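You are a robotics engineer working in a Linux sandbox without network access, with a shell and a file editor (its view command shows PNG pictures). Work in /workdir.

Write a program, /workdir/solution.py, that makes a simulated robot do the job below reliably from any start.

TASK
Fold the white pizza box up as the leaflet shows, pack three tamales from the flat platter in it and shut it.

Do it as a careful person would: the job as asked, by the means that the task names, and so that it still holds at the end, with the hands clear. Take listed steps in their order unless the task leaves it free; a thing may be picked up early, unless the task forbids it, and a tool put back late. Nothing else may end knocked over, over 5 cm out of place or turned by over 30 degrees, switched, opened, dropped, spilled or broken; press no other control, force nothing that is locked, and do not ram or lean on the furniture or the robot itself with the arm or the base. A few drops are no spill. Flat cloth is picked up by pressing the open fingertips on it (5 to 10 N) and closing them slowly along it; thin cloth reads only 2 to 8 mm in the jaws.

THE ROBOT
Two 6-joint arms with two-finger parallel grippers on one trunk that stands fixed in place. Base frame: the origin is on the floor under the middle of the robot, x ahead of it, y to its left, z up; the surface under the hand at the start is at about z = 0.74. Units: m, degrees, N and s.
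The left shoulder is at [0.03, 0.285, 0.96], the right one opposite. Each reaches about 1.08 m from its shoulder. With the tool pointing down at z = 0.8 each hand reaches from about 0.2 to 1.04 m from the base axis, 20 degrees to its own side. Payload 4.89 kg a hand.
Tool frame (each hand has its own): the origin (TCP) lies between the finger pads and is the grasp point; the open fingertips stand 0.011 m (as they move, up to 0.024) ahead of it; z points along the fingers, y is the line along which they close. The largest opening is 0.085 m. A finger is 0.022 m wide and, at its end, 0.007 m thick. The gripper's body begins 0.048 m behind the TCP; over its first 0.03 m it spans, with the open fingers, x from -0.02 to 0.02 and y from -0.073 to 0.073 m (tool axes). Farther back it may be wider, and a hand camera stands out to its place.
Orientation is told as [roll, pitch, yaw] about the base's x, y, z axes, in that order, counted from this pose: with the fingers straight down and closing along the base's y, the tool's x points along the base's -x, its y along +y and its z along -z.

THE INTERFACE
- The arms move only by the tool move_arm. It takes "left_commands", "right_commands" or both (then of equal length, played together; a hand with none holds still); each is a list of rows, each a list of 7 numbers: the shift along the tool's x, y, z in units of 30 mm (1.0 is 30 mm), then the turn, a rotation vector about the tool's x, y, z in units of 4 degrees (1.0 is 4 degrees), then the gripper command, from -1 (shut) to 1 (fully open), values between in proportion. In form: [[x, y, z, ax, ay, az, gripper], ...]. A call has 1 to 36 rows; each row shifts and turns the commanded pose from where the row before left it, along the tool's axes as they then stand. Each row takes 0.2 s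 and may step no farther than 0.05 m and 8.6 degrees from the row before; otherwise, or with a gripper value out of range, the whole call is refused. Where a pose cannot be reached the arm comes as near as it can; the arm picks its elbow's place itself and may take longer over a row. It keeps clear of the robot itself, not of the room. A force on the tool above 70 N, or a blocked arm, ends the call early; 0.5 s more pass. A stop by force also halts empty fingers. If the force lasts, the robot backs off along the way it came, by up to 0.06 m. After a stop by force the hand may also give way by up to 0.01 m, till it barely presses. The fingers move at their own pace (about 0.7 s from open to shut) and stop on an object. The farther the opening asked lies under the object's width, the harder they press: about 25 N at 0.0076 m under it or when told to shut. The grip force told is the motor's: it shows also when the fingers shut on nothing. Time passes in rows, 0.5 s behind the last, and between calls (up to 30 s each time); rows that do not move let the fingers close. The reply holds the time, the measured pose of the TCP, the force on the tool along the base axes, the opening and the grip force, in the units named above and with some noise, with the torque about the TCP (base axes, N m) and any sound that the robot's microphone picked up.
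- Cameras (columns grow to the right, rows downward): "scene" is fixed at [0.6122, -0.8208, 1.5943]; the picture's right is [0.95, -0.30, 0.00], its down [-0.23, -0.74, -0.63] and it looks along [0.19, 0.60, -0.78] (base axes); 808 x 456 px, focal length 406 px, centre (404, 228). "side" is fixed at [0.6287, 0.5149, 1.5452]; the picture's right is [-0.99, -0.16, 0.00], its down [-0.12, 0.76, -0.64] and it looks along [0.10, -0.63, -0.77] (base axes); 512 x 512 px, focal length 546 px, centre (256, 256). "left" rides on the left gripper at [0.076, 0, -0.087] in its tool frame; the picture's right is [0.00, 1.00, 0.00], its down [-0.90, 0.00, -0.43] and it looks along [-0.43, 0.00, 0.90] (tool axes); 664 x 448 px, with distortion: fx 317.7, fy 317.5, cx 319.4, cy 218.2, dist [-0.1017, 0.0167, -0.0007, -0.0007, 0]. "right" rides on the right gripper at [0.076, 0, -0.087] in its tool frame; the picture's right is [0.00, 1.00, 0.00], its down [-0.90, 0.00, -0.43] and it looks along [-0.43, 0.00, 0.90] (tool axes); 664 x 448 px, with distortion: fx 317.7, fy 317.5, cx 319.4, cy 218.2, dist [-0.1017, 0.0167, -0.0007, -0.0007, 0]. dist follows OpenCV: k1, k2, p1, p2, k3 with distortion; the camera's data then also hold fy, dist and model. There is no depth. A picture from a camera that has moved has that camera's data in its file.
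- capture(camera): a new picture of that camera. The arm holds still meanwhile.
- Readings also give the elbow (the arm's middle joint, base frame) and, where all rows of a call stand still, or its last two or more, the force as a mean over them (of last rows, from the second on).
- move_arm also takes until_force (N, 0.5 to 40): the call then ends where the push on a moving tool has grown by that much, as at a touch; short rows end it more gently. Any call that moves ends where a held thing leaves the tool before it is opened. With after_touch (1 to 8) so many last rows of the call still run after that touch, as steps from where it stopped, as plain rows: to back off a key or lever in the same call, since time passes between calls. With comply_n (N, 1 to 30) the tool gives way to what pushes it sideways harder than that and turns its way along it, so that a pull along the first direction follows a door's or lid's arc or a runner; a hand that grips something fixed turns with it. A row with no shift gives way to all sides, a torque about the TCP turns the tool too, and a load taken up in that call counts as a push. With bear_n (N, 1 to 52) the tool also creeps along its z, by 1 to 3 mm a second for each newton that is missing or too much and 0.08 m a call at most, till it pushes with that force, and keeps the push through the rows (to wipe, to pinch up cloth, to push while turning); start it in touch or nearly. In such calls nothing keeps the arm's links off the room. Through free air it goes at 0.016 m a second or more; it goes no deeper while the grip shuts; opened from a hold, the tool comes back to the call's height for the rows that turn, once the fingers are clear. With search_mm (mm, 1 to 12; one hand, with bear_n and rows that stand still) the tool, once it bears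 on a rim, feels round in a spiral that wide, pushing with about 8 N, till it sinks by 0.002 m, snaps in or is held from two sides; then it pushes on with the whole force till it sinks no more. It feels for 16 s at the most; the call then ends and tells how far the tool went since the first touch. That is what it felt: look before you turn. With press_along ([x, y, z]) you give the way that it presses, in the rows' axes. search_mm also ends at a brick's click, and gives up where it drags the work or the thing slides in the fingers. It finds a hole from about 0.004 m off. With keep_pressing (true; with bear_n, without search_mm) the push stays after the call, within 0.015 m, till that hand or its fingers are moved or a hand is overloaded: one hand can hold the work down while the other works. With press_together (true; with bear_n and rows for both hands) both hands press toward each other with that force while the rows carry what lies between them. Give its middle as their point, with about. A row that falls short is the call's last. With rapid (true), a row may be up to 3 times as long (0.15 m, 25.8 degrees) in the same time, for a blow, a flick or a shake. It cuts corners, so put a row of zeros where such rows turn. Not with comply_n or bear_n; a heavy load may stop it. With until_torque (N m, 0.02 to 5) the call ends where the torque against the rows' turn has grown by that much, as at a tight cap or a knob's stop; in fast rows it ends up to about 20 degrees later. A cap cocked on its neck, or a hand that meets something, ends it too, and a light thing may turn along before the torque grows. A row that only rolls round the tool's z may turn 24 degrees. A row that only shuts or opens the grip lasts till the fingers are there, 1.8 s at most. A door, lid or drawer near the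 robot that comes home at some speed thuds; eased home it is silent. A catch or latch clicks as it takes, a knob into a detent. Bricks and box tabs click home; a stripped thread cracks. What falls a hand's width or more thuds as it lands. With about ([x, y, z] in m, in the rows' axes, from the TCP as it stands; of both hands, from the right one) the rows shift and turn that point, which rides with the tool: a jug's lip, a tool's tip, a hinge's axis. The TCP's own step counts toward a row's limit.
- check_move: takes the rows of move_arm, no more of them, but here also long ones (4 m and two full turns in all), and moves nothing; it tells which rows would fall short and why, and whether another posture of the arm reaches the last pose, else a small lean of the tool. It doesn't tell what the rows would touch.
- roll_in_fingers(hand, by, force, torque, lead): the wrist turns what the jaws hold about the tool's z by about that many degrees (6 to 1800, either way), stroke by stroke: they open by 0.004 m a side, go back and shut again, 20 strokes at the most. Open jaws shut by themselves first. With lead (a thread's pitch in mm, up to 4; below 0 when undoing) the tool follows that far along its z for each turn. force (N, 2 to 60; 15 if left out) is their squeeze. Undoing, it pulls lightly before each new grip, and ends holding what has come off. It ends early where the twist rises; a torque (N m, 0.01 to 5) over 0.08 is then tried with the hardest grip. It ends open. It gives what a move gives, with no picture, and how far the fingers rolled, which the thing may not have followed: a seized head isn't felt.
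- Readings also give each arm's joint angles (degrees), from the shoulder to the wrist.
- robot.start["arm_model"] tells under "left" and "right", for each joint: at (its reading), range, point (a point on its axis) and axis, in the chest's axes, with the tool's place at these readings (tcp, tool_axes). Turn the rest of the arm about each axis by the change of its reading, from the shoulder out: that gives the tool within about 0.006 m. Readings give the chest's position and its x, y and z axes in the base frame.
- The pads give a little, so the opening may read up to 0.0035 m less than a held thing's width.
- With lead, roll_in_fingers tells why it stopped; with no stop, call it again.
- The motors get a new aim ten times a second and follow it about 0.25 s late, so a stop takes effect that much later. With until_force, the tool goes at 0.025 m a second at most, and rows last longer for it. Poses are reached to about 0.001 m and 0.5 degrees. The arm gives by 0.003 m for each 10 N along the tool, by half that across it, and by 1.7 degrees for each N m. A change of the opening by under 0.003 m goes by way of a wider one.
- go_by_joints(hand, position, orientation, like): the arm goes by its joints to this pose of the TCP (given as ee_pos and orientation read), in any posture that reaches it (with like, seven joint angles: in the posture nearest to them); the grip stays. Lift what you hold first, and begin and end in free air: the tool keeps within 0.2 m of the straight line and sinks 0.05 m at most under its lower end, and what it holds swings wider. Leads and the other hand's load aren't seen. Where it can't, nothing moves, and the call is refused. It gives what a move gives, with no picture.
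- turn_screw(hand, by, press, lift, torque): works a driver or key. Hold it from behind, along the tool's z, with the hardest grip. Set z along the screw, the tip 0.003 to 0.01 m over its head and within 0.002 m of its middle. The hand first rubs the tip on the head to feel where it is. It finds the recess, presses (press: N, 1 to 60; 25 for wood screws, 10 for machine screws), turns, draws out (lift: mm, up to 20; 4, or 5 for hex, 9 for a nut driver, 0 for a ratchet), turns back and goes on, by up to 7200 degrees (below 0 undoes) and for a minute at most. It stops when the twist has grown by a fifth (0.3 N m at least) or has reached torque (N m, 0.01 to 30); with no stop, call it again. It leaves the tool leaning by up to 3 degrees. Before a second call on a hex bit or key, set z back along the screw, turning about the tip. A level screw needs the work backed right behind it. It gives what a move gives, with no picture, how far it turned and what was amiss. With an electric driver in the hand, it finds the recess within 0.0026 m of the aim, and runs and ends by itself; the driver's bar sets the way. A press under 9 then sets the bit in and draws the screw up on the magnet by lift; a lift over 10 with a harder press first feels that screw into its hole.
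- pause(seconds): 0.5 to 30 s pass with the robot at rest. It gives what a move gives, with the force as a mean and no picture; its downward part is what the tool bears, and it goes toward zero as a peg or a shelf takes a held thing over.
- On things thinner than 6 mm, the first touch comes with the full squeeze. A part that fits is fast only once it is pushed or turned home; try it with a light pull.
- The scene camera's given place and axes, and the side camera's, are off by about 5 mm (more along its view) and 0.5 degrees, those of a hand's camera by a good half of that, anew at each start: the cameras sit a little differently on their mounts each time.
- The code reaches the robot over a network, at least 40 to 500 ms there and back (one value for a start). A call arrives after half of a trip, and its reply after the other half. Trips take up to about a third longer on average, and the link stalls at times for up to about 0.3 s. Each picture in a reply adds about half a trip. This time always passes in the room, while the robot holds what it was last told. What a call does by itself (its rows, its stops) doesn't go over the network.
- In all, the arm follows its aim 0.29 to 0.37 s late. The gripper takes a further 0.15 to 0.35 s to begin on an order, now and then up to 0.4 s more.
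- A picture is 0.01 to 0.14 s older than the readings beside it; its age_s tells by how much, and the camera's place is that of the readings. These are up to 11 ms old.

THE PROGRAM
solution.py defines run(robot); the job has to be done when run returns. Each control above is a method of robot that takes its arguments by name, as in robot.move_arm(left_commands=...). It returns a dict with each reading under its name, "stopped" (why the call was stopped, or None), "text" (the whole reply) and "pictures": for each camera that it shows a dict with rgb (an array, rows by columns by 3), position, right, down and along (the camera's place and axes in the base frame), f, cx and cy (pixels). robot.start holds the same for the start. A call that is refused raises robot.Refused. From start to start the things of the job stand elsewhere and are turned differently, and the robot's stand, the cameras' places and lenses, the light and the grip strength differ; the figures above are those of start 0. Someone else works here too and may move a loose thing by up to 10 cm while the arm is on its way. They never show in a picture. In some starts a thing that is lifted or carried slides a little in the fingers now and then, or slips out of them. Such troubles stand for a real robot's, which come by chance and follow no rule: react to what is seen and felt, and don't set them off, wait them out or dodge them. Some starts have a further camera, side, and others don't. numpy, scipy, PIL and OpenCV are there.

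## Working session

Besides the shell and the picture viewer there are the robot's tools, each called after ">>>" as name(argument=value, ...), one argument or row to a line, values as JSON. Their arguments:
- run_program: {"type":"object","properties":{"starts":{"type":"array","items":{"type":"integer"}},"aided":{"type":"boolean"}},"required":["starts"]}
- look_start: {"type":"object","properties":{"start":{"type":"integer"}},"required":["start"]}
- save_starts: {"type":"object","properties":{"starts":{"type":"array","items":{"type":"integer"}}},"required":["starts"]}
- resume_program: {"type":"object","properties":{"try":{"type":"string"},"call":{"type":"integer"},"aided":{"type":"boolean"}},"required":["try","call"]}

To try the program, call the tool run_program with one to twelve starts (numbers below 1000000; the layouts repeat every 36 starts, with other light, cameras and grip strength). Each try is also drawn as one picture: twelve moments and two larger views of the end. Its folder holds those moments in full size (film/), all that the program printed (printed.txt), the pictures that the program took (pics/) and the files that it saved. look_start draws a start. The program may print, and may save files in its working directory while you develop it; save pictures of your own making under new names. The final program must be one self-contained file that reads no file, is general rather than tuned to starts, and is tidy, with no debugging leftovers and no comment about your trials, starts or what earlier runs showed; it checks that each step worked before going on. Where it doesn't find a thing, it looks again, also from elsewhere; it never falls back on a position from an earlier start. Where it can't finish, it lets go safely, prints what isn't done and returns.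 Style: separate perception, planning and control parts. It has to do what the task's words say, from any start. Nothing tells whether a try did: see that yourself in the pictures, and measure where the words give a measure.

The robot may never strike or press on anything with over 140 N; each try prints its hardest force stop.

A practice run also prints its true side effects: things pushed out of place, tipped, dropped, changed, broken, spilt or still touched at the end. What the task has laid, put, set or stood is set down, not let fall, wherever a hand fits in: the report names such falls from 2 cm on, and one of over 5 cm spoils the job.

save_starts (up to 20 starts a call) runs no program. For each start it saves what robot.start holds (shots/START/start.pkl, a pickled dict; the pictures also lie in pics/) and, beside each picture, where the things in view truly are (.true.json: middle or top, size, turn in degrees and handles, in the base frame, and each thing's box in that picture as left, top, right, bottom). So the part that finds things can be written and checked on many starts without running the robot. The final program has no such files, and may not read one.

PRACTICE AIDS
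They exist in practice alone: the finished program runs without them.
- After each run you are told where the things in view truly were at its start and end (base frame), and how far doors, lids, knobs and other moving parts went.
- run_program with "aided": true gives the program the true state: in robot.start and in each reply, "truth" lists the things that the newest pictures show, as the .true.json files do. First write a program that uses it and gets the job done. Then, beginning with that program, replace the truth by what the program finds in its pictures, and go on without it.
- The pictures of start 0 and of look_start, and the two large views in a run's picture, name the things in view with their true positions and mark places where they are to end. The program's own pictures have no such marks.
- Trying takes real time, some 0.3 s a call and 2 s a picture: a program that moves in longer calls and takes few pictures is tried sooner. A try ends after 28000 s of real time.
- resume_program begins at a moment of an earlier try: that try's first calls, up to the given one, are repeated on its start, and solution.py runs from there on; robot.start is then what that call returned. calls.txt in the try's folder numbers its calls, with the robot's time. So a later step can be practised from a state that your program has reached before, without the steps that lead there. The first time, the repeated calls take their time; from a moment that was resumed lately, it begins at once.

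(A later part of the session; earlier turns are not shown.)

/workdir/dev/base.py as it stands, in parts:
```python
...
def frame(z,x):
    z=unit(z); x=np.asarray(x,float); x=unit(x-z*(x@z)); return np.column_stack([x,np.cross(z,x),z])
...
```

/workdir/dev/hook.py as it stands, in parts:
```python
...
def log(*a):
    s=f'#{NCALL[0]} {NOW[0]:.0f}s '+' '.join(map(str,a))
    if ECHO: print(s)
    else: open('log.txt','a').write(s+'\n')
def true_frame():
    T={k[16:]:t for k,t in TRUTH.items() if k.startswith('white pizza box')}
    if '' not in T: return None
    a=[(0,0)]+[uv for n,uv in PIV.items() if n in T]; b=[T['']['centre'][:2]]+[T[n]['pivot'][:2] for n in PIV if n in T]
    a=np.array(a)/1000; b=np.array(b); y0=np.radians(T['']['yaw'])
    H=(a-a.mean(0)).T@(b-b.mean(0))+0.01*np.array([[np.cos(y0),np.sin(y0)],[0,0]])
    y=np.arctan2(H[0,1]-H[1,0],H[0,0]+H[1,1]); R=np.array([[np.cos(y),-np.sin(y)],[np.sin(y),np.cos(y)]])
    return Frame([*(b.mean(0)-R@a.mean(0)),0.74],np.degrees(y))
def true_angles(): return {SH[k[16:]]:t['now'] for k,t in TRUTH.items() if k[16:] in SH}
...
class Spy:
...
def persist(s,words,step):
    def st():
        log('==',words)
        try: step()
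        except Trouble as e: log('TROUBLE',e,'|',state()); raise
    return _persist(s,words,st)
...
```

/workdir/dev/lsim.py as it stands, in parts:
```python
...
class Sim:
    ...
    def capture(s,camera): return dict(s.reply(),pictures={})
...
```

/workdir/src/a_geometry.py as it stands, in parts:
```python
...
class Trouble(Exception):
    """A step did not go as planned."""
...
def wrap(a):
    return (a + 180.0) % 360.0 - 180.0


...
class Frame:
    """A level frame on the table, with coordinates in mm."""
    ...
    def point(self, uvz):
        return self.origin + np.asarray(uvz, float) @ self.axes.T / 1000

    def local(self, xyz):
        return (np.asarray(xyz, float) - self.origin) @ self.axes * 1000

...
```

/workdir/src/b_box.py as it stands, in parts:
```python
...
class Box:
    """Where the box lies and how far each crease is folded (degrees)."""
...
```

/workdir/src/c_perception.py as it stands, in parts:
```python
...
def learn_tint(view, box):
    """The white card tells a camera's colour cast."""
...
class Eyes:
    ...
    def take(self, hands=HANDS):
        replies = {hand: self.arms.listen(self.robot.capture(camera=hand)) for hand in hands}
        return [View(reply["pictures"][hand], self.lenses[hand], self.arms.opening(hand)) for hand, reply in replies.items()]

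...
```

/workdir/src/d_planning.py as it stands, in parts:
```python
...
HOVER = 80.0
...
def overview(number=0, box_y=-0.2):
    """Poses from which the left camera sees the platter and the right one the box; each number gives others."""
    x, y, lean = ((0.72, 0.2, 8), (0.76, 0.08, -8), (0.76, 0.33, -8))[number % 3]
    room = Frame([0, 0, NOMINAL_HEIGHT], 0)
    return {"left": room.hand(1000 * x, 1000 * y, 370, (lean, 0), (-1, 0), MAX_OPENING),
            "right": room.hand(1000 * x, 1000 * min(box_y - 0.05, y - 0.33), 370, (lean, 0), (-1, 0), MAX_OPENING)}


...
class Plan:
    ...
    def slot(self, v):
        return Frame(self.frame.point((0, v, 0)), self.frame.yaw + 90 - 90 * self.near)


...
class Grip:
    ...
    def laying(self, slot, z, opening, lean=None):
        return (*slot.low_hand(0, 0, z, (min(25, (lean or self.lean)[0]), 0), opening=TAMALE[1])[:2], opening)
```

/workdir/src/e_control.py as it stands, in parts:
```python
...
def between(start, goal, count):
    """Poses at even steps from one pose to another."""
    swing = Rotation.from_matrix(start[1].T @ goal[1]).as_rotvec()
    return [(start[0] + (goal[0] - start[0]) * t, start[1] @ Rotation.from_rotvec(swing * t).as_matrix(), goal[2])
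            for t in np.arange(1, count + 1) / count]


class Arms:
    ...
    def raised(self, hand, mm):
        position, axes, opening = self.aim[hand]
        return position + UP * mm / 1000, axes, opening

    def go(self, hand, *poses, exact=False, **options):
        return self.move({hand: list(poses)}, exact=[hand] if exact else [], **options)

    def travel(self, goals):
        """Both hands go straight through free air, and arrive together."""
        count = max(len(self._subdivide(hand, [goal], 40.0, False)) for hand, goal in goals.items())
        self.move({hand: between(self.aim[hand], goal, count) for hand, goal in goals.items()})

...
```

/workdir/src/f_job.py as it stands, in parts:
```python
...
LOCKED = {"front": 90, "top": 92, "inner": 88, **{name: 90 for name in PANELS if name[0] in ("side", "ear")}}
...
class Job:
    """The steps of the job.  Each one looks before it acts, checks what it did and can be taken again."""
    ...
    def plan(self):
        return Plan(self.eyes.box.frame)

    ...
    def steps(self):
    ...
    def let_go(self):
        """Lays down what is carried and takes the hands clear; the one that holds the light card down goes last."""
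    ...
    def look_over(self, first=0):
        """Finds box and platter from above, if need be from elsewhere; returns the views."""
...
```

View /tmp/a.png

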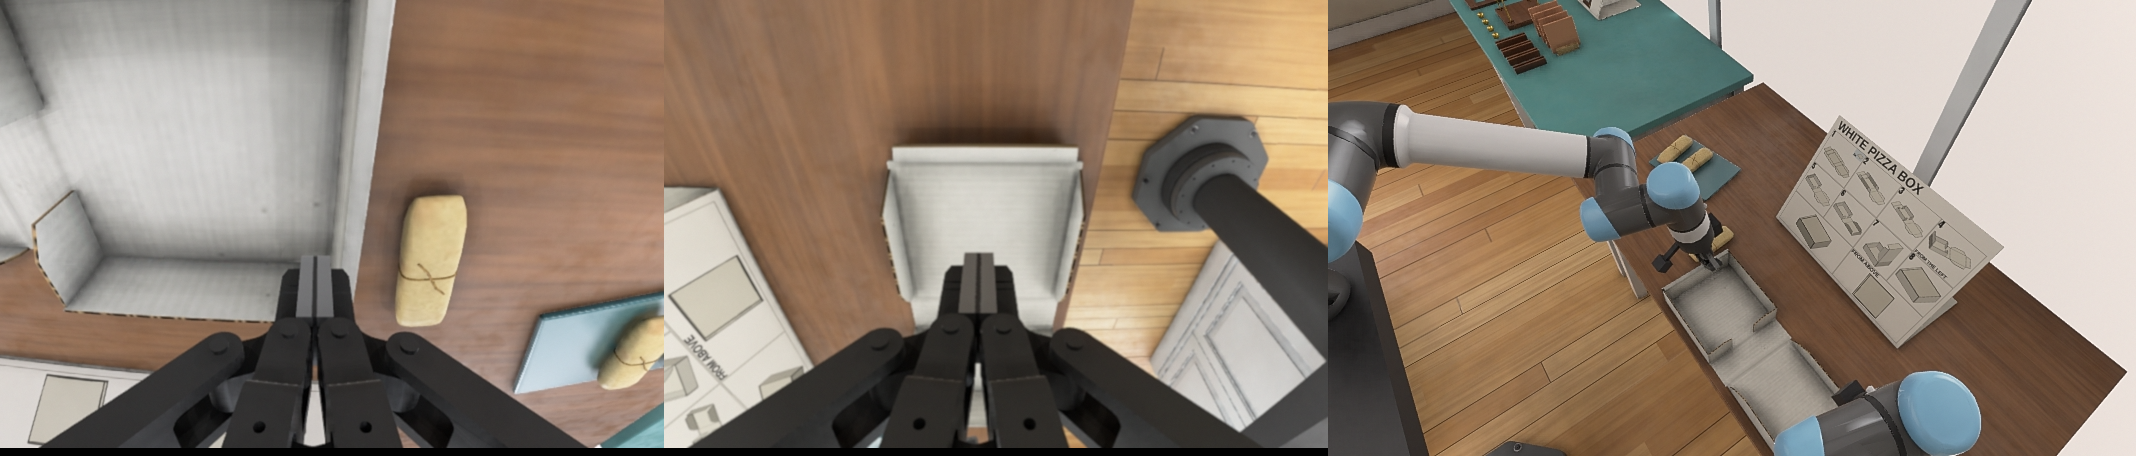

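```bash
cd /workdir && cat src/c_perception.py
```

```text
# ====================================================================== perception

def look_up(image, pixels):
    """Interpolated values of an image at an array of pixels; 0 outside of it."""
    flat = pixels.reshape(-1, 2)
    padded = np.zeros((len(flat) // 1000 + 1, 1000, 2), np.float32)
    padded.reshape(-1, 2)[:len(flat)] = flat
    values = cv2.remap(image, padded, None, cv2.INTER_LINEAR)
    return values.reshape(-1, *image.shape[2:])[:len(flat)].reshape(pixels.shape[:-1] + image.shape[2:])


class Lens:
    """What is learnt about a hand camera: the error of its given place (mm, degrees) and its colour cast."""

    def __init__(self):
        self.error, self.tint = np.zeros(6), np.ones(3, np.float32)


class View:
    """One picture of a hand camera, with the hand's own fingers masked out."""

    def __init__(self, picture, lens, opening):
        self.picture, self.lens, self.opening = picture, lens, opening
        self.rgb = cv2.GaussianBlur(picture["rgb"].astype(np.float32), (0, 0), 0.8) / lens.tint
        rows, columns = np.indices(self.rgb.shape[:2])
        x, y = np.abs(columns - picture["cx"]) / picture["f"], (rows - picture["cy"]) / picture["f"]
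        fingers = (y > 0.04) & (x < 0.16 + 0.0045 * opening + 1.9 * np.maximum(0, y - 0.24))
        between = (y < 0.5) & (x < 0.0036 * opening - 0.05)
        self.clear = np.float32(~fingers | between)
        red, green, blue = cv2.split(self.rgb)
        self.paleness = blue - 0.75 * red
        card = (blue > 0.8 * red) & (green < 1.25 * red) & (green > 70)
        wood = (blue < 0.72 * red) & (red > 50)
        self.cardness = (np.float32(card) - wood) * self.clear

    def camera(self, nudge=0.0):
        error = self.lens.error + nudge
        axes = np.column_stack([self.picture[key] for key in ("right", "down", "along")])
        return (self.picture["position"] + axes @ error[:3] / 1000,
                axes @ Rotation.from_rotvec(error[3:], degrees=True).as_matrix())

    def project(self, points, nudge=0.0):
        eye, axes = self.camera(nudge)
        x, y, z = np.moveaxis((points - eye) @ axes, -1, 0)
        z = np.maximum(z, 1e-3)
        x, y = x / z, y / z
        r = np.minimum(x * x + y * y, 3.0)
        k1, k2, p1, p2, k3 = self.picture.get("dist", (0, 0, 0, 0, 0))
        radial = 1 + r * (k1 + r * (k2 + r * k3))
        x, y = x * radial + 2 * p1 * x * y + p2 * (r + 2 * x * x), y * radial + 2 * p2 * x * y + p1 * (r + 2 * y * y)
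        return np.stack([self.picture["cx"] + self.picture["f"] * x,
                         self.picture["cy"] + self.picture.get("fy", self.picture["f"]) * y], axis=-1)

    def colours(self, points):
        """Red, green and blue at points in the room; 0 where the view doesn't show them."""
        pixels = self.project(points)
        return np.moveaxis(look_up(self.rgb, pixels), -1, 0) * (look_up(self.clear, pixels) > 0.99)


class Rims:
    """The places in a view where a white face of the box should end against something brown."""

    def __init__(self, view, box, panels=PANELS, anywhere=False):
        self.view = view
        eye, _ = view.camera()
        rim = np.flatnonzero(np.isin(BLANK.panel, [i for i, name in enumerate(PANELS) if name in panels]))
        points, facing = box.points(rim), box.directions(rim, BLANK.facing)
        pixels = view.project(points)
        distance = np.linalg.norm(eye - points, axis=1, keepdims=True)
        sight, pixel = (eye - points) / distance, distance / view.picture["f"]
        keep = (np.sum(sight * facing, axis=1) > 0.1) & (anywhere | (look_up(view.clear, pixels) > 0.99))
        rim, points, facing, pixels, sight, pixel = (a[keep] for a in (rim, points, facing, pixels, sight, pixel))
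        edgewise = np.cross(box.directions(rim, BLANK.outward), facing)
        across = np.cross(sight, edgewise)
        across /= np.linalg.norm(across, axis=1, keepdims=True)
        cut_width = -np.sum(across * facing, axis=1) * CARD / 1000 / pixel[:, 0] * BLANK.is_cut[rim]
        inside, _ = box.first_hit(eye, points - 1.5 * pixel * across)
        _, beyond = box.first_hit(eye, points + 2.5 * pixel * across)
        keep = (inside == BLANK.panel[rim]) & (np.isinf(beyond) | ((cut_width > 1.5) & (beyond > -1)))
        self.rim, self.points, self.across, self.pixels = rim[keep], points[keep], across[keep], pixels[keep]
        self.is_outline = np.isinf(beyond[keep])
        tangent = view.project(self.points + edgewise[keep] * 0.001) - self.pixels
        normal = tangent[:, ::-1] * (1, -1) / (np.linalg.norm(tangent, axis=1, keepdims=True) + 1e-9)
        stretch = np.sum(normal * (view.project(self.points + self.across * 0.001) - self.pixels), axis=1)
        self.normals, self.per_mm = normal * np.sign(stretch)[:, None], np.abs(stretch)

    def measure(self, reach):
        """Offsets (pixels) of the edges that the picture shows within `reach` mm, and which rims have one."""
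        limit = (reach * self.per_mm + 1.0)[:, None]
        half = int(min(limit.max(initial=0), 40)) + 4
        steps = np.arange(-half, half + 1.0)
        pixels = self.pixels[:, None] + steps[:, None] * self.normals[:, None]
        pale, clear = look_up(self.view.paleness, pixels), look_up(self.view.clear, pixels) > 0.99
        drop = pale[:, :-2] - pale[:, 2:]
        before, middle, after, steps = drop[:, :-2], drop[:, 1:-1], drop[:, 2:], steps[2:-2]
        is_edge = ((middle > 7) & (middle >= before) & (middle > after) & (pale[:, :-4] > 0)
                   & (pale[:, 4:] < 0.5 * pale[:, :-4]) & clear[:, :-4] & clear[:, 4:] & (np.abs(steps) <= limit))
        merit = is_edge * np.minimum(middle, 30) * np.exp(-(steps / limit) ** 2)
        best = np.arange(len(merit)), merit.argmax(axis=1)
        bend = np.minimum(before[best] - 2 * middle[best] + after[best], -1e-6)
        return steps[best[1]] + np.clip((before[best] - after[best]) / (2 * bend), -1, 1), is_edge[best]


class Fit:
    """Adjusts the box, its loose creases and, if asked, the lenses till its rims lie on the edges seen."""

    LENS_SPREAD = [3.0, 3.0, 3.0, 0.4, 0.4, 0.4]

    def __init__(self, views, box, loose=(), panels=PANELS, lenses=(), reaches=(7, 4, 2, 1)):
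        self.views, self.box, self.panels, self.lenses = views, box, panels, list(lenses)
        self.loose = [name for name in loose if name in panels]
        for reach in reaches:
            self._adjust(reach)
        found = np.concatenate([Rims(view, self.box, panels).measure(0.7)[1] for view in views])
        self.found, self.share = found.sum(), found.sum() / (len(found) + 4)

    def _adjust(self, reach):
        box = self.box
        variants = [box.changed(*step) for step in np.eye(3) * 0.1]
        variants += [box.changed(angles={name: box.angles[name] + 0.1}) for name in self.loose]
        slopes, offsets, scales = [], [], []
        for view in self.views:
            rims = Rims(view, box, self.panels)
            offset, found = rims.measure(reach)
            moved = [view.project(variant.points(rims.rim)) for variant in variants]
            moved += [view.project(rims.points, nudge) if lens is view.lens else rims.pixels
                      for lens in self.lenses for nudge in np.eye(6) * 0.1]
            slope = np.sum((np.array(moved) - rims.pixels) * rims.normals, axis=2).T / 0.1
            glare = np.ones(len(slope))
            slopes.append(np.column_stack([slope, glare])[found])
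            offsets.append(offset[found])
            scales.append(np.hypot(0.5, rims.per_mm * np.where(BLANK.is_cut[rims.rim], 0.4, 1.2))[found])
        slope, offset, scale = np.vstack(slopes), np.concatenate(offsets), np.concatenate(scales)
        spread = np.array([8, 8, 4] + [8] * len(self.loose) + self.LENS_SPREAD * len(self.lenses) + [0.4])
        prior = np.concatenate([np.zeros(len(variants)), *(lens.error for lens in self.lenses), [0]])
        step = np.zeros(len(spread))
        for lenience in (3 * reach, reach, 1.5, 1.5):
            weight = 0.2 / (scale ** 2 + ((offset - slope @ step) / lenience) ** 2)
            information = slope.T @ (slope * weight[:, None]) + np.diag(spread ** -2.0)
            step = np.linalg.solve(information, slope.T @ (weight * offset) - prior / spread ** 2)
        doubt = np.sqrt(np.diag(np.linalg.inv(information)))
        self.doubt = np.linalg.norm(doubt[:3] * (1, 1, 2))
        self.box = box.changed(*step[:3], {name: box.angles[name] + d for name, d in zip(self.loose, step[3:])})
        for i, lens in enumerate(self.lenses):
            lens.error = lens.error + step[len(variants) + 6 * i:][:6]


def search_pose(views, box, panels, reach, swing, step):
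    """The pose within `reach` mm and `swing` degrees that has card inside the box's outline and wood outside."""
    line = np.arange(-(reach // step), reach // step + 1) * step
    shifts = np.array([(a, b, 0.0) for a in line for b in line if np.hypot(a, b) <= reach])
    turns = np.linspace(-swing, swing, 2 * int(swing / step * 2.5) + 1)
    moves = box.frame.point(shifts)[:, None]
    scores = -0.02 / step * (np.linalg.norm(shifts, axis=1) + 3 * np.abs(turns)[:, None])
    for view in views:
        rims = Rims(view, box, panels, anywhere=True)
        chosen = np.flatnonzero(rims.is_outline)[::max(1, step // 3)]
        for sign in (1, -1):
            probes = rims.points[chosen] - sign * step / 1000 * rims.across[chosen] - box.frame.origin
            for i, angle in enumerate(turns):
                scores[i] += sign * look_up(view.cardness, view.project(moves + probes @ turn(UP, angle).T)).sum(axis=1)
    i, j = np.unravel_index(scores.argmax(), scores.shape)
    return box.changed(*shifts[j, :2], turns[i])


def search_angles(views, box, choices):
    """The box folded as the one of the choices says whose rims show best."""
    def support(candidate):
        return sum(np.sum(Rims(view, candidate).measure(1.5)[1] - 0.4) for view in views)

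    return max([box] + [box.changed(angles=angles) for angles in choices], key=support)


def locate_box(views, box, loose=(), unsure=(), reach=130, swing=36):
    """Fits the box near where it is thought to be.  `unsure` holds lists of the ways in which creases may stand."""
    unknown = {name for choices in unsure for name in choices[0]}
    sure = [name for name in PANELS if not hangs_on(name, unknown)]
    fit = Fit(views, box, loose, sure)
    for searches in ([(16, 4, 4)], [(reach, swing, 18), (24, 6, 6)]):
        if fit.share > 0.8 and fit.doubt < 2:
            break
        start = box
        for search in searches:
            start = search_pose(views, start, sure, *search)
        fit = max(fit, Fit(views, start, loose, sure), key=lambda f: f.found * f.share)
    if not unsure:
        return fit
    box = fit.box
    for choices in unsure:
        box = search_angles(views, box, choices)
    return Fit(views, box, [name for name in PANELS if name in {*loose, *unknown}], reaches=(3, 2, 1))


def sweep(name, low, high):
    return [{name: angle} for angle in np.arange(low, high, 4.0)]


def learn_tint(view, box):
    """The white card tells a camera's colour cast."""
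    spots = box.frame.point([(u, v, CARD) for u in range(-70, 71, 10) for v in range(-190, 350, 10)])
    colours = view.colours(spots).T
    colours = colours[(colours.min(axis=1) > 60) & (colours.max(axis=1) < 245)]
    if len(colours) > 30:
        view.lens.tint = view.lens.tint * np.float32(np.median(colours / colours[:, 1:2], axis=0))


def table_grid(height, x0, x1, y0, y1, step):
    x, y = np.meshgrid(np.arange(x0, x1, step), np.arange(y0, y1, step))
    return np.dstack([x, y, np.full_like(x, height)])


def find_table_edge(views, height):
    """The x at which the light floor gives way to the darker table top."""
    spots = table_grid(height, 0.4, 0.85, -0.5, 0.4, 0.002)[::3]
    steps = 0.0
    for view in views:
        red, green, blue = view.colours(spots)
        shade = np.where((red > 1.25 * blue) & (red > 40), np.log(green + 5), np.nan)
        steps = steps + np.nansum(np.clip(shade[:, :-4] - shade[:, 4:], -0.3, 0.3), axis=0)
    if steps.max() < 8:
        raise Trouble("the table's edge isn't seen")
    return spots[0, steps.argmax() + 2, 0]


def is_husk(red, green, blue):
    return (green - blue > 0.63 * (red - blue)) & (green < 1.02 * red) & (blue < 0.84 * green) & (red > 50)


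def find_platter(views, height, edge):
    """Points of the table at which the platter shows."""
    spots = table_grid(height + 0.008, edge + 0.015, 1.15, -0.55, 0.5, 0.004)
    covered = np.zeros(spots.shape[:2], np.uint8)
    for view in views:
        red, green, blue = view.colours(spots)
        covered |= (green > 1.2 * red) & (green > 35)
    return spots[cv2.morphologyEx(covered, cv2.MORPH_OPEN, np.ones((3, 3), np.uint8)) > 0]


def husk_map(views, box, spots):
    """For each spot of the table: 1 if husk lies over it, -1 if none does, 0 if it is hidden."""
    by_box = np.all(np.abs(box.frame.local(spots)[..., :2]) < 200, axis=-1)
    votes = np.zeros(spots.shape[:2], np.float32)
    for view in views:
        low, high = view.colours(spots + UP * 0.012), view.colours(spots + UP * 0.025)
        shown = np.minimum(low[1], high[1]) > 25
        if by_box.any():
            shown[by_box] &= box.first_hit(view.camera()[0], spots[by_box] + UP * 0.012)[1] > 0
        votes += np.where(is_husk(*low) & is_husk(*high), 1.5, -1.0) * shown
    return np.sign(votes)


def tamale_stencil(yaw):
    """Matches a tamale in a husk map of 2 mm cells: husk within its outline and none around it."""
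    dy, dx = (np.indices((77, 77)) - 38) * 2.0
    along, across = np.abs(dx * cosd(yaw) + dy * sind(yaw)), np.abs(dy * cosd(yaw) - dx * sind(yaw))
    outside = np.maximum(along - TAMALE[0] / 2, across - TAMALE[1] / 2)
    core, halo = outside < -3, (outside > 3) & (outside < 9)
    return np.float32(core / core.sum() - halo / halo.sum()) / 2


def find_tamales(views, box, edge, around=None):
    """Frames at the tamales in view, with u along their length; the clearest first."""
    bounds = (edge, 1.15, -0.7, 0.5) if around is None else np.add(np.repeat(around[:2], 2), (-0.2, 0.2, -0.2, 0.2))
    spots = table_grid(box.frame.origin[2], *bounds, 0.002)
    votes = husk_map(views, box, spots) * (spots[..., 0] > edge + 0.005)
    found, yaws = [], np.arange(0, 180, 7.5)
    while len(found) < 8:
        scores = np.array([cv2.filter2D(votes, -1, tamale_stencil(yaw), borderType=cv2.BORDER_CONSTANT) for yaw in yaws])
        if scores.max() < 0.55:
            break
        best, *peak = np.unravel_index(scores.argmax(), scores.shape)
        frame = Frame(spots[tuple(peak)], yaws[best])
        for _ in range(2):
            local = frame.local(spots)[..., :2]
            outside = np.max(np.abs(local) - np.array(TAMALE[:2]) / 2, axis=-1)
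            husk = local[((votes > 0) & (outside < 4)) | ((votes == 0) & (outside < 0))]
            (uu, uv), (_, vv) = np.cov(husk.T)
            frame = Frame(frame.point((*husk.mean(axis=0), 0)), frame.yaw + np.degrees(np.arctan2(2 * uv, uu - vv)) / 2)
        found.append(frame)
        votes[outside < 7] = -1
    return found


class Eyes:
    """Keeps track of the box, the table and the platter through the hand cameras."""

    def __init__(self, robot, arms):
        self.robot, self.arms = robot, arms
        self.lenses = {hand: Lens() for hand in HANDS}
        self.box = self.edge = self.platter = None
        self.unsure, self.fixed = [], set()

    @property
    def height(self):
        return self.box.frame.origin[2]

    def take(self, hands=HANDS):
        replies = {hand: self.arms.listen(self.robot.capture(camera=hand)) for hand in hands}
        return [View(reply["pictures"][hand], self.lenses[hand], self.arms.opening(hand)) for hand, reply in replies.items()]

    def discover(self):
        """Finds the flat blank anywhere on the table; returns the views, with their colour cast taken out."""
        self.lenses = {hand: Lens() for hand in HANDS}
        views = self.take()
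        self.box = locate_box(views, Box(Frame([0.8, -0.12, NOMINAL_HEIGHT], 180)), reach=290, swing=180).box
        for view in views:
            learn_tint(view, self.box)
        views = [View(view.picture, view.lens, view.opening) for view in views]
        self.calibrate(views)
        self.edge = find_table_edge(views, self.height)
        self.platter = find_platter(views, self.height, self.edge)
        return views

    def calibrate(self, views, height=None):
        """Learns where the cameras sit from views of the blank at rest."""
        frame = Frame([*self.box.frame.origin[:2], height or self.height], self.box.frame.yaw)
        fit = Fit(views, Box(frame), lenses=self.lenses.values(), reaches=(8, 5, 3, 2, 1, 1))
        if fit.share < 0.8 or fit.found < 100:
            raise Trouble("the views of the flat box don't agree")
        self.box = fit.box

    def expect(self, angles=None, unsure=(), frame=None):
        """Notes what a move should do to the box, and which creases may then stand otherwise."""
        self.box = Box(frame or self.box.frame, {**self.box.angles, **(angles or {})})
        self.unsure = list(unsure)

    def track(self, views, **search):
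        loose = [name for name, angle in self.box.angles.items() if abs(angle) > 5 and name not in self.fixed]
        fit = locate_box(views, self.box, loose, self.unsure, **search)
        least = 0.35 if self.box.frame.is_near(fit.box.frame, 8, 3) else 0.5
        if fit.share < least or fit.doubt > 2.5:
            raise Trouble("the box isn't seen clearly")
        self.box, self.unsure = fit.box, []
```

```bash
cd /workdir && cat mk.py; echo ----; cat dev/faults.py; echo ----; cat dev/faults2.py; echo ----; cat dev/x1.py | head -40; echo ---; cat dev/x2.py | head -40; echo; cat src/a_geometry.py src/b_box.py
```

```text
#!/usr/bin/env python3
"""mk.py [try:call] files... -> solution.py"""
import sys,glob,py_compile
a=sys.argv[1:]; res=''
if ':' in a[0]:
    t,c=a.pop(0).split(':'); S={}
    for l in open(f'/workdir/runs/{t}/states.txt'): k,v=eval(l); S[k]=v
    k=max(k for k in S if k<=int(c)); res=f'\nRESUME={(int(c),S[k])!r}\n'
open('/workdir/solution.py','w').write(''.join(open(f).read() for f in a)+res); py_compile.compile('/workdir/solution.py',doraise=True)
----


# ---- injected faults (development only)
FIRED=set()
def once(key):
    if key not in FIRED:
        FIRED.add(key); raise Trouble('injected '+key)
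_le=Job.lift_edge
def le(s,panel):
    _le(s,panel)
    if panel in ('front','flap') or panel==('side',s.plan.near): once('lift '+nm(panel))
Job.lift_edge=le
_sq=Job.squeeze_wall
def sq(s): _sq(s); once('squeeze')
Job.squeeze_wall=sq
_lay=Job.lay
def lay(s,grip,v):
    if 'lay' not in FIRED: s.arms.go("left", grip.laying(s.plan.slot(v), HOVER, 0), step=25, carrying=True); once('lay')
    _lay(s,grip,v)
Job.lay=lay
_rl=Job.raise_lid
def rl(s): _rl(s); once('raise')
Job.raise_lid=rl
_pl=Job.press_lid
def pl(s): once('tuck'); _pl(s)
Job.press_lid=pl
----


# ---- injected faults (development only)
FIRED=set()
def once(key):
    if key not in FIRED:
        FIRED.add(key); raise Trouble('injected '+key)
MODE=[0]
_fw=Plan.front_way
def fw(s,curl):
    a,b,c,d=_fw(s,curl)
    return (a,b,c,d[:(5,7,9,13)[MODE[0]]]) if 'roll' not in FIRED else (a,b,c,d)
Plan.front_way=fw
_rf=Job.roll_front
def rf(s):
    MODE[0]=int(s.robot.start['left_ee_pos'][0]*10000)%4; log('mode',MODE[0])
    try: _rf(s)
    finally: once('roll')
Job.roll_front=rf
_sq=Job.squeeze_wall
def sq(s): _sq(s); once('squeeze')
Job.squeeze_wall=sq
_steps=Job.steps
Job.steps=lambda s:_steps(s)[:6]
----

SAVE=False
def run(robot):
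    for t in robot.start.get('truth',[]): TRUTH[t['name']]=t
    robot=Spy(robot); job=Job(robot); arms=job.arms
    robot.capture(camera='left'); robot.capture(camera='right')
    job.eyes.box=Box(true_frame(),LOCKED); plan=job.plan; front,presser=plan.front_hand,plan.lid_hand
    arms.aim[front]=(*arms.aim[front][:2],7); arms.aim[presser]=(*arms.aim[presser][:2],0)
    def show(w):
        T={k[16:]:t['now'] for k,t in TRUTH.items() if 'now' in t}
        print(w,'top',T.get('wall top'),'in',T.get('inner wall'),'fr',T.get('front wall'),'S',T.get('right side'),T.get('left side'),'Fp',arms.force(presser).round().tolist(),'Ff',arms.force(front).round().tolist(),'P',plan.frame.local(arms.measured(presser)[0]).round(1).tolist())
    def press(v,w):
        arms.go(presser,plan.over_front(68,v),step=4,exact=True)
        for z in (52,45,39,33):
            arms.go(presser,plan.over_front(z,v),step=2); show(f'{w} {z}')
        arms.go(presser,plan.over_front(68,v),step=8); show(w+' up')
    show('start')
    EXP(arms,plan,front,presser,press,show)
def EXP(arms,plan,front,presser,press,show):
    arms.go(front,*[plan.astride_front(15,22)]*4,step=3); show('opened')
    press(-86,'open')
    press(-82,'open v-82')
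    press(-90,'open v-90')
---

SAVE=False
def run(robot):
    for t in robot.start.get('truth',[]): TRUTH[t['name']]=t
    robot=Spy(robot); job=Job(robot); arms=job.arms
    for h in HANDS: arms.aim[h]=(*arms.aim[h][:2],0)
    robot.capture(camera='left'); robot.capture(camera='right')
    edge=0.62; S=true_frame(); G=Frame([edge+0.1,-0.165,0.74],180)
    def drag(goal,z,mm,deg):
        arms.move({h:[arms.raised(h,40)] for h in HANDS})
        start=true_frame(); plan=Plan(start); end=start.toward(goal,1.15,1.25)
        holders=plan.draggers(edge,end)
        count=int(max(np.linalg.norm(start.local(end.origin))/mm,abs(wrap(end.yaw-start.yaw))/deg))+1
        frames=[start.toward(end,t) for t in np.arange(1,count+1)/count]
        arms.travel({h:f(45) for h,f in holders.items()})
        arms.descend({h:f(10) for h,f in holders.items()})
        arms.move({h:[f(z)] for h,f in holders.items()},step=4)
        F=[round(arms.force(h)[2]) for h in HANDS]
        try: arms.move({h:[f(z,fr) for fr in frames+[end]] for h,f in holders.items()}); r='ok'
        except Trouble as e: r='STOP '+str(e)[11:31]+str(arms.reading.get('stops so far'))
        T=true_frame()
        return f"{F}{r} e{np.linalg.norm(T.local(goal.origin)):.0f},{wrap(T.yaw-goal.yaw):.0f}"
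    for rep in range(4):
        for v in ((-6,8,2),(-3,8,2),(-6,4,1)):
            print(v,drag(G,*v),'|',drag(S,*v))
    arms.move({h:[arms.raised(h,40)] for h in HANDS})

"""Fold the pizza box, pack three tamales in it and shut it.

Parts: geometry, perception (hand cameras), planning (poses in the box's frame),
control (arm motion) and the job itself.  The box's frame is in mm: u across the
box, v from its front toward the lid, z up from the table.
"""
import re

import cv2
import numpy as np
from scipy.spatial.transform import Rotation

# ======================================================================== geometry

HANDS = ("left", "right")
OTHER = {"left": "right", "right": "left"}
TOOL_DOWN = np.diag([-1.0, 1.0, -1.0])
UP = np.array([0.0, 0.0, 1.0])
MAX_OPENING, HALF_FINGER, FINGER_THICK = 85.0, 11.0, 7.0
NOMINAL_HEIGHT = 0.74

CARD = 3.0
SIDE_HINGE, SIDE_WIDTH = 86.5, 53.2
END_HINGE, WALL = 91.6, 53.0
EAR_HINGE = 88.1
FRONT_LENGTH = 111.0
LID_HINGE, LID_LENGTH = 144.6, 172.9
WING_HINGE, WING_WIDTH = 82.0, 45.5
FLAP_HINGE, FLAP_WIDTH = 317.5, 45.0
TAMALE = (120.0, 39.0, 23.0)


class Trouble(Exception):
    """A step did not go as planned."""


def sind(a):
    return np.sin(np.radians(a))


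def cosd(a):
    return np.cos(np.radians(a))


def heading(a):
    return np.array([cosd(a), sind(a)])


def wrap(a):
    return (a + 180.0) % 360.0 - 180.0


def unit(v):
    v = np.asarray(v, float)
    return v / np.linalg.norm(v)


def turn(axis, degrees):
    return Rotation.from_rotvec(unit(axis) * np.radians(degrees)).as_matrix()


def tool_axes(z, x):
    z = unit(z)
    x = unit(x - z * (x @ z))
    return np.column_stack([x, np.cross(z, x), z])


def tip_ahead(opening):
    """How far the fingertips stand ahead of the TCP (m) at an opening in mm."""
    return np.sqrt(0.0575 ** 2 - (opening / 2000 - 0.0055) ** 2) - 0.0335


class Frame:
    """A level frame on the table, with coordinates in mm."""

    def __init__(self, origin, yaw):
        self.origin = np.array(origin, float)
        self.yaw = float(yaw)
        self.axes = turn(UP, yaw)

    def point(self, uvz):
        return self.origin + np.asarray(uvz, float) @ self.axes.T / 1000

    def local(self, xyz):
        return (np.asarray(xyz, float) - self.origin) @ self.axes * 1000

    def hand(self, u, v, z, lean=(0, 0), camera=(1, 0), opening=0.0):
        """Pose (TCP, axes, opening) with the middle of the fingertips at u, v, z.

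        The hand leans toward `lean` (degrees along u and v), its camera stands toward `camera`.
        """
        along = np.array([-np.tan(np.radians(lean[0])), -np.tan(np.radians(lean[1])), -1.0])
        axes = tool_axes(self.axes @ along, self.axes @ np.array([*camera, 0.0]))
        return self.point((u, v, z)) - axes[:, 2] * tip_ahead(opening), axes, opening

    def low_hand(self, u, v, z, lean=(0, 0), camera=(1, 0), opening=0.0):
        """Like hand, but with the lowest corner of the fingertips at height z."""
        tilt = np.abs(self.hand(u, v, z, lean, camera)[1][2])
        return self.hand(u, v, z + HALF_FINGER * tilt[0] + (FINGER_THICK + opening / 2) * tilt[1], lean, camera, opening)

    def toward(self, other, share, turn_share=None):
        """The frame that share of the way to another one."""
        return Frame(self.origin + (other.origin - self.origin) * share,
                     self.yaw + wrap(other.yaw - self.yaw) * (share if turn_share is None else turn_share))

    def is_near(self, other, mm, degrees):
        return np.linalg.norm(self.local(other.origin)[:2]) < mm and abs(wrap(other.yaw - self.yaw)) < degrees


# ============================================================== the box as a model

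def _panels():
    """For each panel: its parent, a point on its crease, the axis it folds about and its flat outline."""
    def both_ways(half):
        return half + [(-u, v) for u, v in half[::-1]]

    def strip(u, v0, v1):
        return both_ways([(u, v0), (u, v1)])

    inner = [(83.5, -151.4), (81, -202.6), (65, -202.6), (63, -205), (33, -205), (31, -202.6)]
    ear = [(89.9, EAR_HINGE), (137.8, EAR_HINGE), (137.8, 130), (128, 148), (89.9, 148)]
    wing = [(82, 151.5), (88, 153), (99, 159), (111, 171.2), (120.3, 186.8), (127.5, 201), (127.5, 294), (82, 312)]
    side = [(SIDE_HINGE, -EAR_HINGE), (139.7, -EAR_HINGE), (139.7, EAR_HINGE), (SIDE_HINGE, EAR_HINGE)]
    panels = {
        "floor": (None, (0, 0), (1, 0), strip(SIDE_HINGE, -END_HINGE, END_HINGE)),
        "front": ("floor", (0, -END_HINGE), (-1, 0), strip(87.8, -144.6, -END_HINGE)),
        "top": ("front", (0, -144.6), (-1, 0), strip(84, -151.4, -144.6)),
        "inner": ("top", (0, -151.4), (-1, 0), both_ways(inner)),
        "back": ("floor", (0, END_HINGE), (1, 0), strip(SIDE_HINGE, END_HINGE, LID_HINGE)),
        "lid": ("back", (0, LID_HINGE), (1, 0), strip(82.8, LID_HINGE, FLAP_HINGE)),
        "flap": ("lid", (0, FLAP_HINGE), (1, 0), both_ways([(78.2, FLAP_HINGE), (65.8, FLAP_HINGE + FLAP_WIDTH)])),
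    }
    for s in (1, -1):
        panels["side", s] = ("floor", (s * SIDE_HINGE, 0), (0, -s), [(s * u, v) for u, v in side])
        panels["wing", s] = ("lid", (s * WING_HINGE, 0), (0, -s), [(s * u, v) for u, v in wing])
        for e in (1, -1):
            panels["ear", s, e] = (("side", s), (0, e * EAR_HINGE), (e, 0), [(s * u, e * v) for u, v in ear])
    return panels


PANELS = _panels()
SLOTS = [[(s * 30, -87.3), (s * 66, -87.3), (s * 66, -83), (s * 30, -83)] for s in (1, -1)]


def hangs_on(name, others):
    """Whether a panel is one of the others or is carried by one of them."""
    return name is not None and (name in others or hangs_on(PANELS[name][0], others))


class Blank:
    """The flat card: which panel lies where, and points along the rims of both its faces."""

    CORNER, GRAIN = np.array([-150.0, -215.0]), 0.5

    def __init__(self, spacing=5.0):
        outlines = [np.array(panel[3], float) for panel in PANELS.values()]
        holes = [np.array(slot, float) for slot in SLOTS]
        self.map = np.full((1180, 600), -1, np.int16)
        for number, outline in [*enumerate(outlines), *((-1, hole) for hole in holes)]:
            cv2.fillPoly(self.map, [np.int32(np.round((outline - self.CORNER) / self.GRAIN * 16))], number, shift=4)
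        rims = []
        for number, outline in [*enumerate(outlines), *((0, hole) for hole in holes)]:
            for a, b in zip(outline, np.roll(outline, -1, axis=0)):
                count = int(np.linalg.norm(b - a) / spacing)
                normal = unit([b[1] - a[1], a[0] - b[0]])
                if self.panel_at((a + b) / 2 + 1.2 * normal) == number:
                    normal = -normal
                rims += [(number, *(a + (b - a) * (i + 0.5) / count), z, *normal, 0)
                         for i in range(count) for z in (0.0, CARD)]
        rims = np.array(rims)
        self.panel, self.points, self.outward = rims[:, 0].astype(int), rims[:, 1:4], rims[:, 4:]
        self.facing = np.outer(np.sign(self.points[:, 2] - CARD / 2), UP)
        self.is_cut = self.panel_at((self.points + 1.2 * self.outward)[:, :2]) < 0

    def panel_at(self, uv):
        cell = np.clip(np.round((uv - self.CORNER) / self.GRAIN), 0, [599, 1179]).astype(int)
        return self.map[cell[..., 1], cell[..., 0]]


BLANK = Blank()


class Box:
    """Where the box lies and how far each crease is folded (degrees)."""

    def __init__(self, frame, angles=None):
        self.frame = frame
        self.angles = {**dict.fromkeys(PANELS, 0.0), **(angles or {})}
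        placed = {None: (np.eye(3), np.zeros(3))}
        for name, (parent, crease, axis, _) in PANELS.items():
            fold, pivot = turn((*axis, 0), self.angles[name]), np.array([*crease, CARD / 2])
            axes, offset = placed[parent]
            placed[name] = (axes @ fold, axes @ (pivot - fold @ pivot) + offset)
        self.axes = frame.axes @ np.array([placed[name][0] for name in PANELS])
        self.offsets = frame.point(np.array([placed[name][1] for name in PANELS]))

    def changed(self, du=0.0, dv=0.0, dyaw=0.0, angles=None):
        frame = Frame(self.frame.point((du, dv, 0)), self.frame.yaw + dyaw)
        return Box(frame, {**self.angles, **(angles or {})})

    def directions(self, rim, flat):
        return np.einsum("nij,nj->ni", self.axes[BLANK.panel[rim]], flat[rim])

    def points(self, rim):
        return self.directions(rim, BLANK.points) / 1000 + self.offsets[BLANK.panel[rim]]

    def first_hit(self, eye, targets):
        """The panel that each ray from eye to a target meets first (-1 for none), and how far past the target (mm)."""
        start = np.einsum("pji,pj->pi", self.axes, eye - self.offsets)[:, None] * 1000
        ray = np.einsum("pji,nj->pni", self.axes, targets - eye) * 1000
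        face = np.where(start[..., 2] > CARD / 2, CARD, 0.0)
        along = (face - start[..., 2]) / np.where(np.abs(ray[..., 2]) < 1e-6, 1e-6, ray[..., 2])
        hit = BLANK.panel_at(start[..., :2] + along[..., None] * ray[..., :2]) == np.arange(len(PANELS))[:, None]
        along = np.where(hit & (along > 0), along, np.inf)
        return np.where(hit.any(axis=0), along.argmin(axis=0), -1), (along.min(axis=0) - 1) * np.linalg.norm(ray[0], axis=1)
```

```bash
cd /workdir && sed -n 195,232p runs/051_start3785/calls.txt | tr '\n' ';'; echo; nproc; cat dev/mont.py
```

```text
195 445.4 s capture;196 450.6 s move_arm;197 456.3 s pause;198 458.3 s move_arm;199 459.8 s move_arm;200 460.1 s capture;201 460.5 s capture;202 465.4 s move_arm;203 465.7 s capture;204 466.1 s capture;205 471.4 s move_arm;206 473.4 s move_arm;207 475.9 s move_arm;208 477.6 s move_arm;209 480.5 s move_arm;210 486.8 s move_arm;211 488.1 s move_arm;212 488.4 s capture;213 488.8 s capture;214 493.7 s move_arm;215 495.5 s pause;216 497.0 s move_arm;217 498.5 s move_arm;218 498.8 s capture;219 499.2 s capture;220 504.2 s move_arm;221 504.5 s capture;222 504.9 s capture;223 512.1 s move_arm;224 512.4 s capture;225 516.3 s move_arm;226 518.3 s move_arm;227 518.5 s capture;228 523.1 s move_arm;229 525.4 s move_arm;230 527.3 s move_arm;231 531.1 s move_arm;232 533.2 s move_arm;
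2
import cv2,numpy as np,sys,glob
def crop(f,H):
    a=cv2.imread(f)
    if a.shape[1]==808: a=a[60:400,230:570]
    return cv2.resize(a,None,fx=H/a.shape[0],fy=H/a.shape[0],interpolation=cv2.INTER_AREA if H<a.shape[0] else cv2.INTER_CUBIC)
H=int(sys.argv[1]); cols=int(sys.argv[2]); ims=[crop(f,H) for f in sys.argv[3:]]
rows=[np.hstack(ims[i:i+cols]) for i in range(0,len(ims),cols)]; W=max(r.shape[1] for r in rows)
cv2.imwrite('/workdir/pics/a.png',np.vstack([np.pad(r,((0,0),(0,W-r.shape[1]),(0,0))) for r in rows]))
```

```bash
cd /workdir && cat > dev/drop.py <<'EOF'


# ---- drop tests (development only): resume after the flap is folded
SAVE=False
COUNT=[0]
_pack=Job.pack
def pack(s,count): COUNT[0]=count; _pack(s,count)
Job.pack=pack
def tams():
    f=true_frame()
    return [(*np.round(f.local(t['centre'])).astype(int).tolist(),round(wrap(2*(t['yaw']-f.yaw))/2),t.get('tilt')) for t in TRUTH.values() if t['name']=='tamale'] if f else ''
_lay=Job.lay
def lay(s,grip,v):
    todo=DROPS.get(COUNT[0])
    if todo:
        a=s.arms; path=between(a.aim['left'],grip.laying(s.plan.slot(v),HOVER,0),200)
        at=todo.pop(0)
        if isinstance(at,tuple):
            p=grip.laying(Frame(s.plan.frame.point((at[0],at[1],0)),s.plan.slot(v).yaw+at[2]),HOVER,0)
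        else: p=min(path,key=lambda p:abs(s.plan.frame.local(p[0])[1]-at))
        a.go('left',p,step=25,carrying=True)
        a.go('left',*[(*p[:2],50)]*4); a.go('left',a.raised('left',30)); a.go('left',*[(*a.aim['left'][:2],0)]*4)
        s.robot.capture(camera='left'); log('DROPPED',at,tams())
        raise Trouble('injected drop')
    _lay(s,grip,v)
    log('LAID',tams())
Job.lay=lay
_ft2=find_tamales
def find_tamales(views,box,edge,around=None):
    vs=[({**v.picture,'rgb':cv2.imencode('.png',v.picture['rgb'])[1]},v.lens.error,v.lens.tint,v.opening) for v in views]
    pickle.dump((vs,(box.frame.origin,box.frame.yaw,box.angles),edge,around,dict(TRUTH)),open(f'tam_{NCALL[0]:03d}.pkl','wb'))
    return _ft2(views,box,edge,around)
def run(robot):
    robot=Spy(robot); job=Job(robot); eyes=job.eyes; Job.ATTEMPTS=8
    try:
        job.arms.travel(overview(0,-0.09)); views=eyes.take()
        eyes.box=Box(true_frame(),{**LOCKED,('wing',1):94,('wing',-1):94,'flap':50,**true_angles()})
        for view in views: learn_tint(view,eyes.box)
        eyes.edge=true_frame().origin[0]-0.1; eyes.fixed=set(LOCKED); job.is_surveyed=job.is_locked=True
        for words,step in job.steps()[9:12]:
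            if not job.persist(words,step): print('FAILED',words); break
        job.let_go(); job.look_over(); log('END',tams())
    except Exception: log(traceback.format_exc()); print('CRASH')
EOF
echo "DROPS={1:[-118,-103,-90,-76],2:[-78,-43],3:[-18]}" > /tmp/d.py; ./mk.py src/*.py dev/hook.py dev/drop.py /tmp/d.py
```

```text
(no output)
```

>>> resume_program(
  try="051_start3785",
  call=219,
  aided=true,
)

```text
start 3785: the program ran to its end; ended at 728 s after 133 calls; force stops 0; side effects: tamale was dropped, not set down; tamale was dropped, not set down; tamale was let fall 6 cm into its place; tamale was let fall 5 cm into its place; picture: runs/053_start3785/film.png
truly, at the start (base frame, m): white pizza box middle [0.78, 0.052, 0.741], turned 175.0 degrees; tamale middle [0.982, 0.244, 0.759], turned -162.0 degrees; white pizza box inside top [0.78, 0.051, 0.743], turned 175.0 degrees; tamale middle [0.964, 0.317, 0.759], turned -168.0 degrees; tamale middle [0.946, 0.389, 0.759], turned -163.0 degrees; white pizza box right lid wing middle [0.657, -0.172, 0.741], turned to 0.0 degrees (shut 90.0, open 0.0); white pizza box right back ear middle [0.657, -0.055, 0.741], turned to 0.0 degrees (shut 90.0, open 0.0); white pizza box lid middle [0.759, -0.178, 0.741], turned to -0.0 degrees (shut 90.0, open 0.0); white pizza box right side middle [0.667, 0.062, 0.741], turned to -0.0 degrees (shut 90.0, open 0.0); white pizza box back wall middle [0.769, -0.066, 0.741], turned to -0.0 degrees (shut 90.0, open 0.0); white pizza box lid flap middle [0.75, -0.286, 0.741], turned to 0.0 degrees (shut 90.0, open 0.0); white pizza box inner wall middle [0.796, 0.229, 0.741], turned to -0.0 degrees (shut 90.0, open 0.0); white pizza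 box right front ear middle [0.678, 0.179, 0.741], turned to -0.0 degrees (shut 90.0, open 0.0); white pizza box wall top middle [0.793, 0.2, 0.741], turned to -0.0 degrees (shut 90.0, open 0.0); white pizza box front wall middle [0.791, 0.17, 0.741], turned to -0.0 degrees (shut 90.0, open 0.0); white pizza box left lid wing middle [0.861, -0.191, 0.741], turned to 0.0 degrees (shut 90.0, open 0.0)
truly, at the end (base frame, m): white pizza box middle [0.77, -0.085, 0.741], turned 180.0 degrees; tamale middle [0.935, 0.042, 0.751], turned -173.0 degrees; white pizza box inside top [0.77, -0.086, 0.743], turned 180.0 degrees; tamale middle [0.8, 0.037, 0.759], turned -174.0 degrees; tamale middle [0.789, -0.022, 0.762], turned 180.0 degrees; white pizza box right back ear middle [0.712, -0.171, 0.768], turned to 93.1 degrees (shut 90.0, open 0.0); white pizza box right side middle [0.683, -0.084, 0.768], turned to 89.6 degrees (shut 90.0, open 0.0); white pizza box wall top middle [0.77, 0.004, 0.794], turned to 92.6 degrees (shut 90.0, open 0.0); white pizza box left back ear middle [0.826, -0.173, 0.768], turned to 90.7 degrees (shut 90.0, open 0.0); white pizza box right front ear middle [0.713, 0.004, 0.768], turned to 89.6 degrees (shut 90.0, open 0.0); white pizza box left side middle [0.856, -0.085, 0.768], turned to 89.6 degrees (shut 90.0, open 0.0); white pizza box inner wall middle [0.77, 0.0, 0.768], turned to 86.7 degrees (shut 90.0, open 0.0); white pizza box front wall middle [0.771, 0.007, 0.768], turned to 89.5 degrees (shut 90.0, open 0.0); white pizza box back wall middle [0.769, -0.203, 0.742], turned to 0.1 degrees (shut 90.0, open 0.0); white pizza box left front ear middle [0.828, 0.003, 0.768], turned to 89.6 degrees (shut 90.0, open 0.0); white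 pizza box right lid wing middle [0.688, -0.319, 0.762], turned to 96.2 degrees (shut 90.0, open 0.0)
truly, parts that move: white pizza box right lid wing turns from 90 (shut) to 0 (open) degrees: 0 at the start, 0 to 163.7 on the way, 96.2 at the end; white pizza box right back ear turns from 90 (shut) to 0 (open) degrees: 0 at the start, -56.4 to 161.7 on the way, 93.1 at the end; white pizza box lid turns from 90 (shut) to 0 (open) degrees: -0 at the start, -0.5 to 0.1 on the way, -0.2 at the end; white pizza box right side turns from 90 (shut) to 0 (open) degrees: -0 at the start, -0 to 154.3 on the way, 89.6 at the end; white pizza box back wall turns from 90 (shut) to 0 (open) degrees: -0 at the start, -0.9 to 1.9 on the way, 0.1 at the end; white pizza box lid flap turns from 90 (shut) to 0 (open) degrees: 0 at the start, 0 to 93.4 on the way, 50.8 at the end; white pizza box inner wall turns from 90 (shut) to 0 (open) degrees: -0 at the start, -1.6 to 109.4 on the way, 86.7 at the end; white pizza box right front ear turns from 90 (shut) to 0 (open) degrees: -0 at the start, -56.5 to 154.8 on the way, 89.6 at the end
Trouble in packing the first tamale: injected drop
Trouble in packing the first tamale: the tamale isn't seen from near
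Trouble in packing the first tamale: injected drop
Trouble in packing the first tamale: injected drop
Trouble in packing the first tamale: the tamale isn't seen from near
Trouble in packing the first tamale: the tamale isn't seen from near
Trouble in packing the first tamale: the tamale isn't seen from near
Trouble in packing the first tamale: the tamale isn't seen from near
FAILED packing the first tamale
```

```bash
cd /workdir && cp old/solution_050.py solution.py; grep -v -E " look |heard" runs/053_*/log.txt | sed 's/ | .*//' | cut -c1-170
```

```text
#3 491s == packing the first tamale
#6 494s tamales 965,315,13[-1, 2, -1] 949,391,17[-4, -1, 0] 980,241,18[3, 2, 0]
#8 500s tamales 983,241,17[0, 3, 1] 949,390,16[-3, 0, 1] 971,318,14[-7, 1, -2]
#11 504s tamales 983,242,18[0, 2, 0] 949,391,15[-3, -1, 2] 972,318,12[-8, 1, 0]
#19 522s DROPPED -118 [(-82, -150, 11, 7, 0), (-193, -402, 19, 12, 0), (-175, -474, 19, 17, 0)]
#19 522s TROUBLE injected drop
#26 536s == packing the first tamale
#29 539s tamales 965,315,13[0, 2, -1] 950,391,17[-4, -1, 0] 852,63,6[0, 2, 1]
#31 544s tamales 850,63,6[3, 2, 1]
#34 549s tamales
#34 549s TROUBLE the tamale isn't seen from near
#40 560s == packing the first tamale
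#43 562s tamales 965,315,13[0, 2, -1] 949,391,17[-4, -1, 0]
#45 567s tamales 965,314,11[0, 3, 1] 953,389,15[-6, 2, 2]
#48 572s tamales 965,314,11[0, 3, 1] 953,389,15[-7, 2, 2]
#56 590s DROPPED -103 [(-165, -127, 11, 7, 0), (-30, -122, 19, 6, 90), (-175, -474, 19, 17, 0)]
#56 590s TROUBLE injected drop
#63 602s == packing the first tamale
#66 604s tamales 949,392,17[-4, -2, 0]
#68 609s tamales 947,387,16[0, 2, 1]
#71 614s tamales 947,387,16[0, 2, 1]
#79 632s DROPPED -90 [(-165, -127, 11, 7, 0), (-30, -122, 19, 6, 90), (-19, -63, 22, 0, 90)]
#79 632s TROUBLE injected drop
#86 645s == packing the first tamale
#89 647s tamales 799,-20,4[-10, -1, -4] 813,33,1[-13, 5, 5]
#91 652s tamales
#91 652s TROUBLE the tamale isn't seen from near
#97 663s == packing the first tamale
#100 666s tamales 798,-20,4[-9, -1, -4] 813,32,0[-13, 5, 6]
#102 671s tamales
#102 671s TROUBLE the tamale isn't seen from near
#109 686s == packing the first tamale
#112 689s tamales 798,-20,4[-9, -1, -4] 813,32,0[-13, 5, 6]
#114 694s tamales
#114 694s TROUBLE the tamale isn't seen from near
#121 707s == packing the first tamale
#124 709s tamales 800,-20,4[-11, -1, -4] 813,33,2[-13, 5, 4]
#126 714s tamales
#126 714s TROUBLE the tamale isn't seen from near
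#133 727s END [(-165, -127, 11, 7, 0), (-30, -122, 19, 6, 90), (-19, -63, 22, 0, 90)]
```

```bash
cd /workdir && sed -i 's/Job.ATTEMPTS=8/Job.ATTEMPTS=TRIES/' dev/drop.py && echo "TRIES=3;DROPS={2:[-22],3:[-20]}" > /tmp/d.py; ./mk.py src/*.py dev/hook.py dev/drop.py /tmp/d.py
```

```text
(no output)
```

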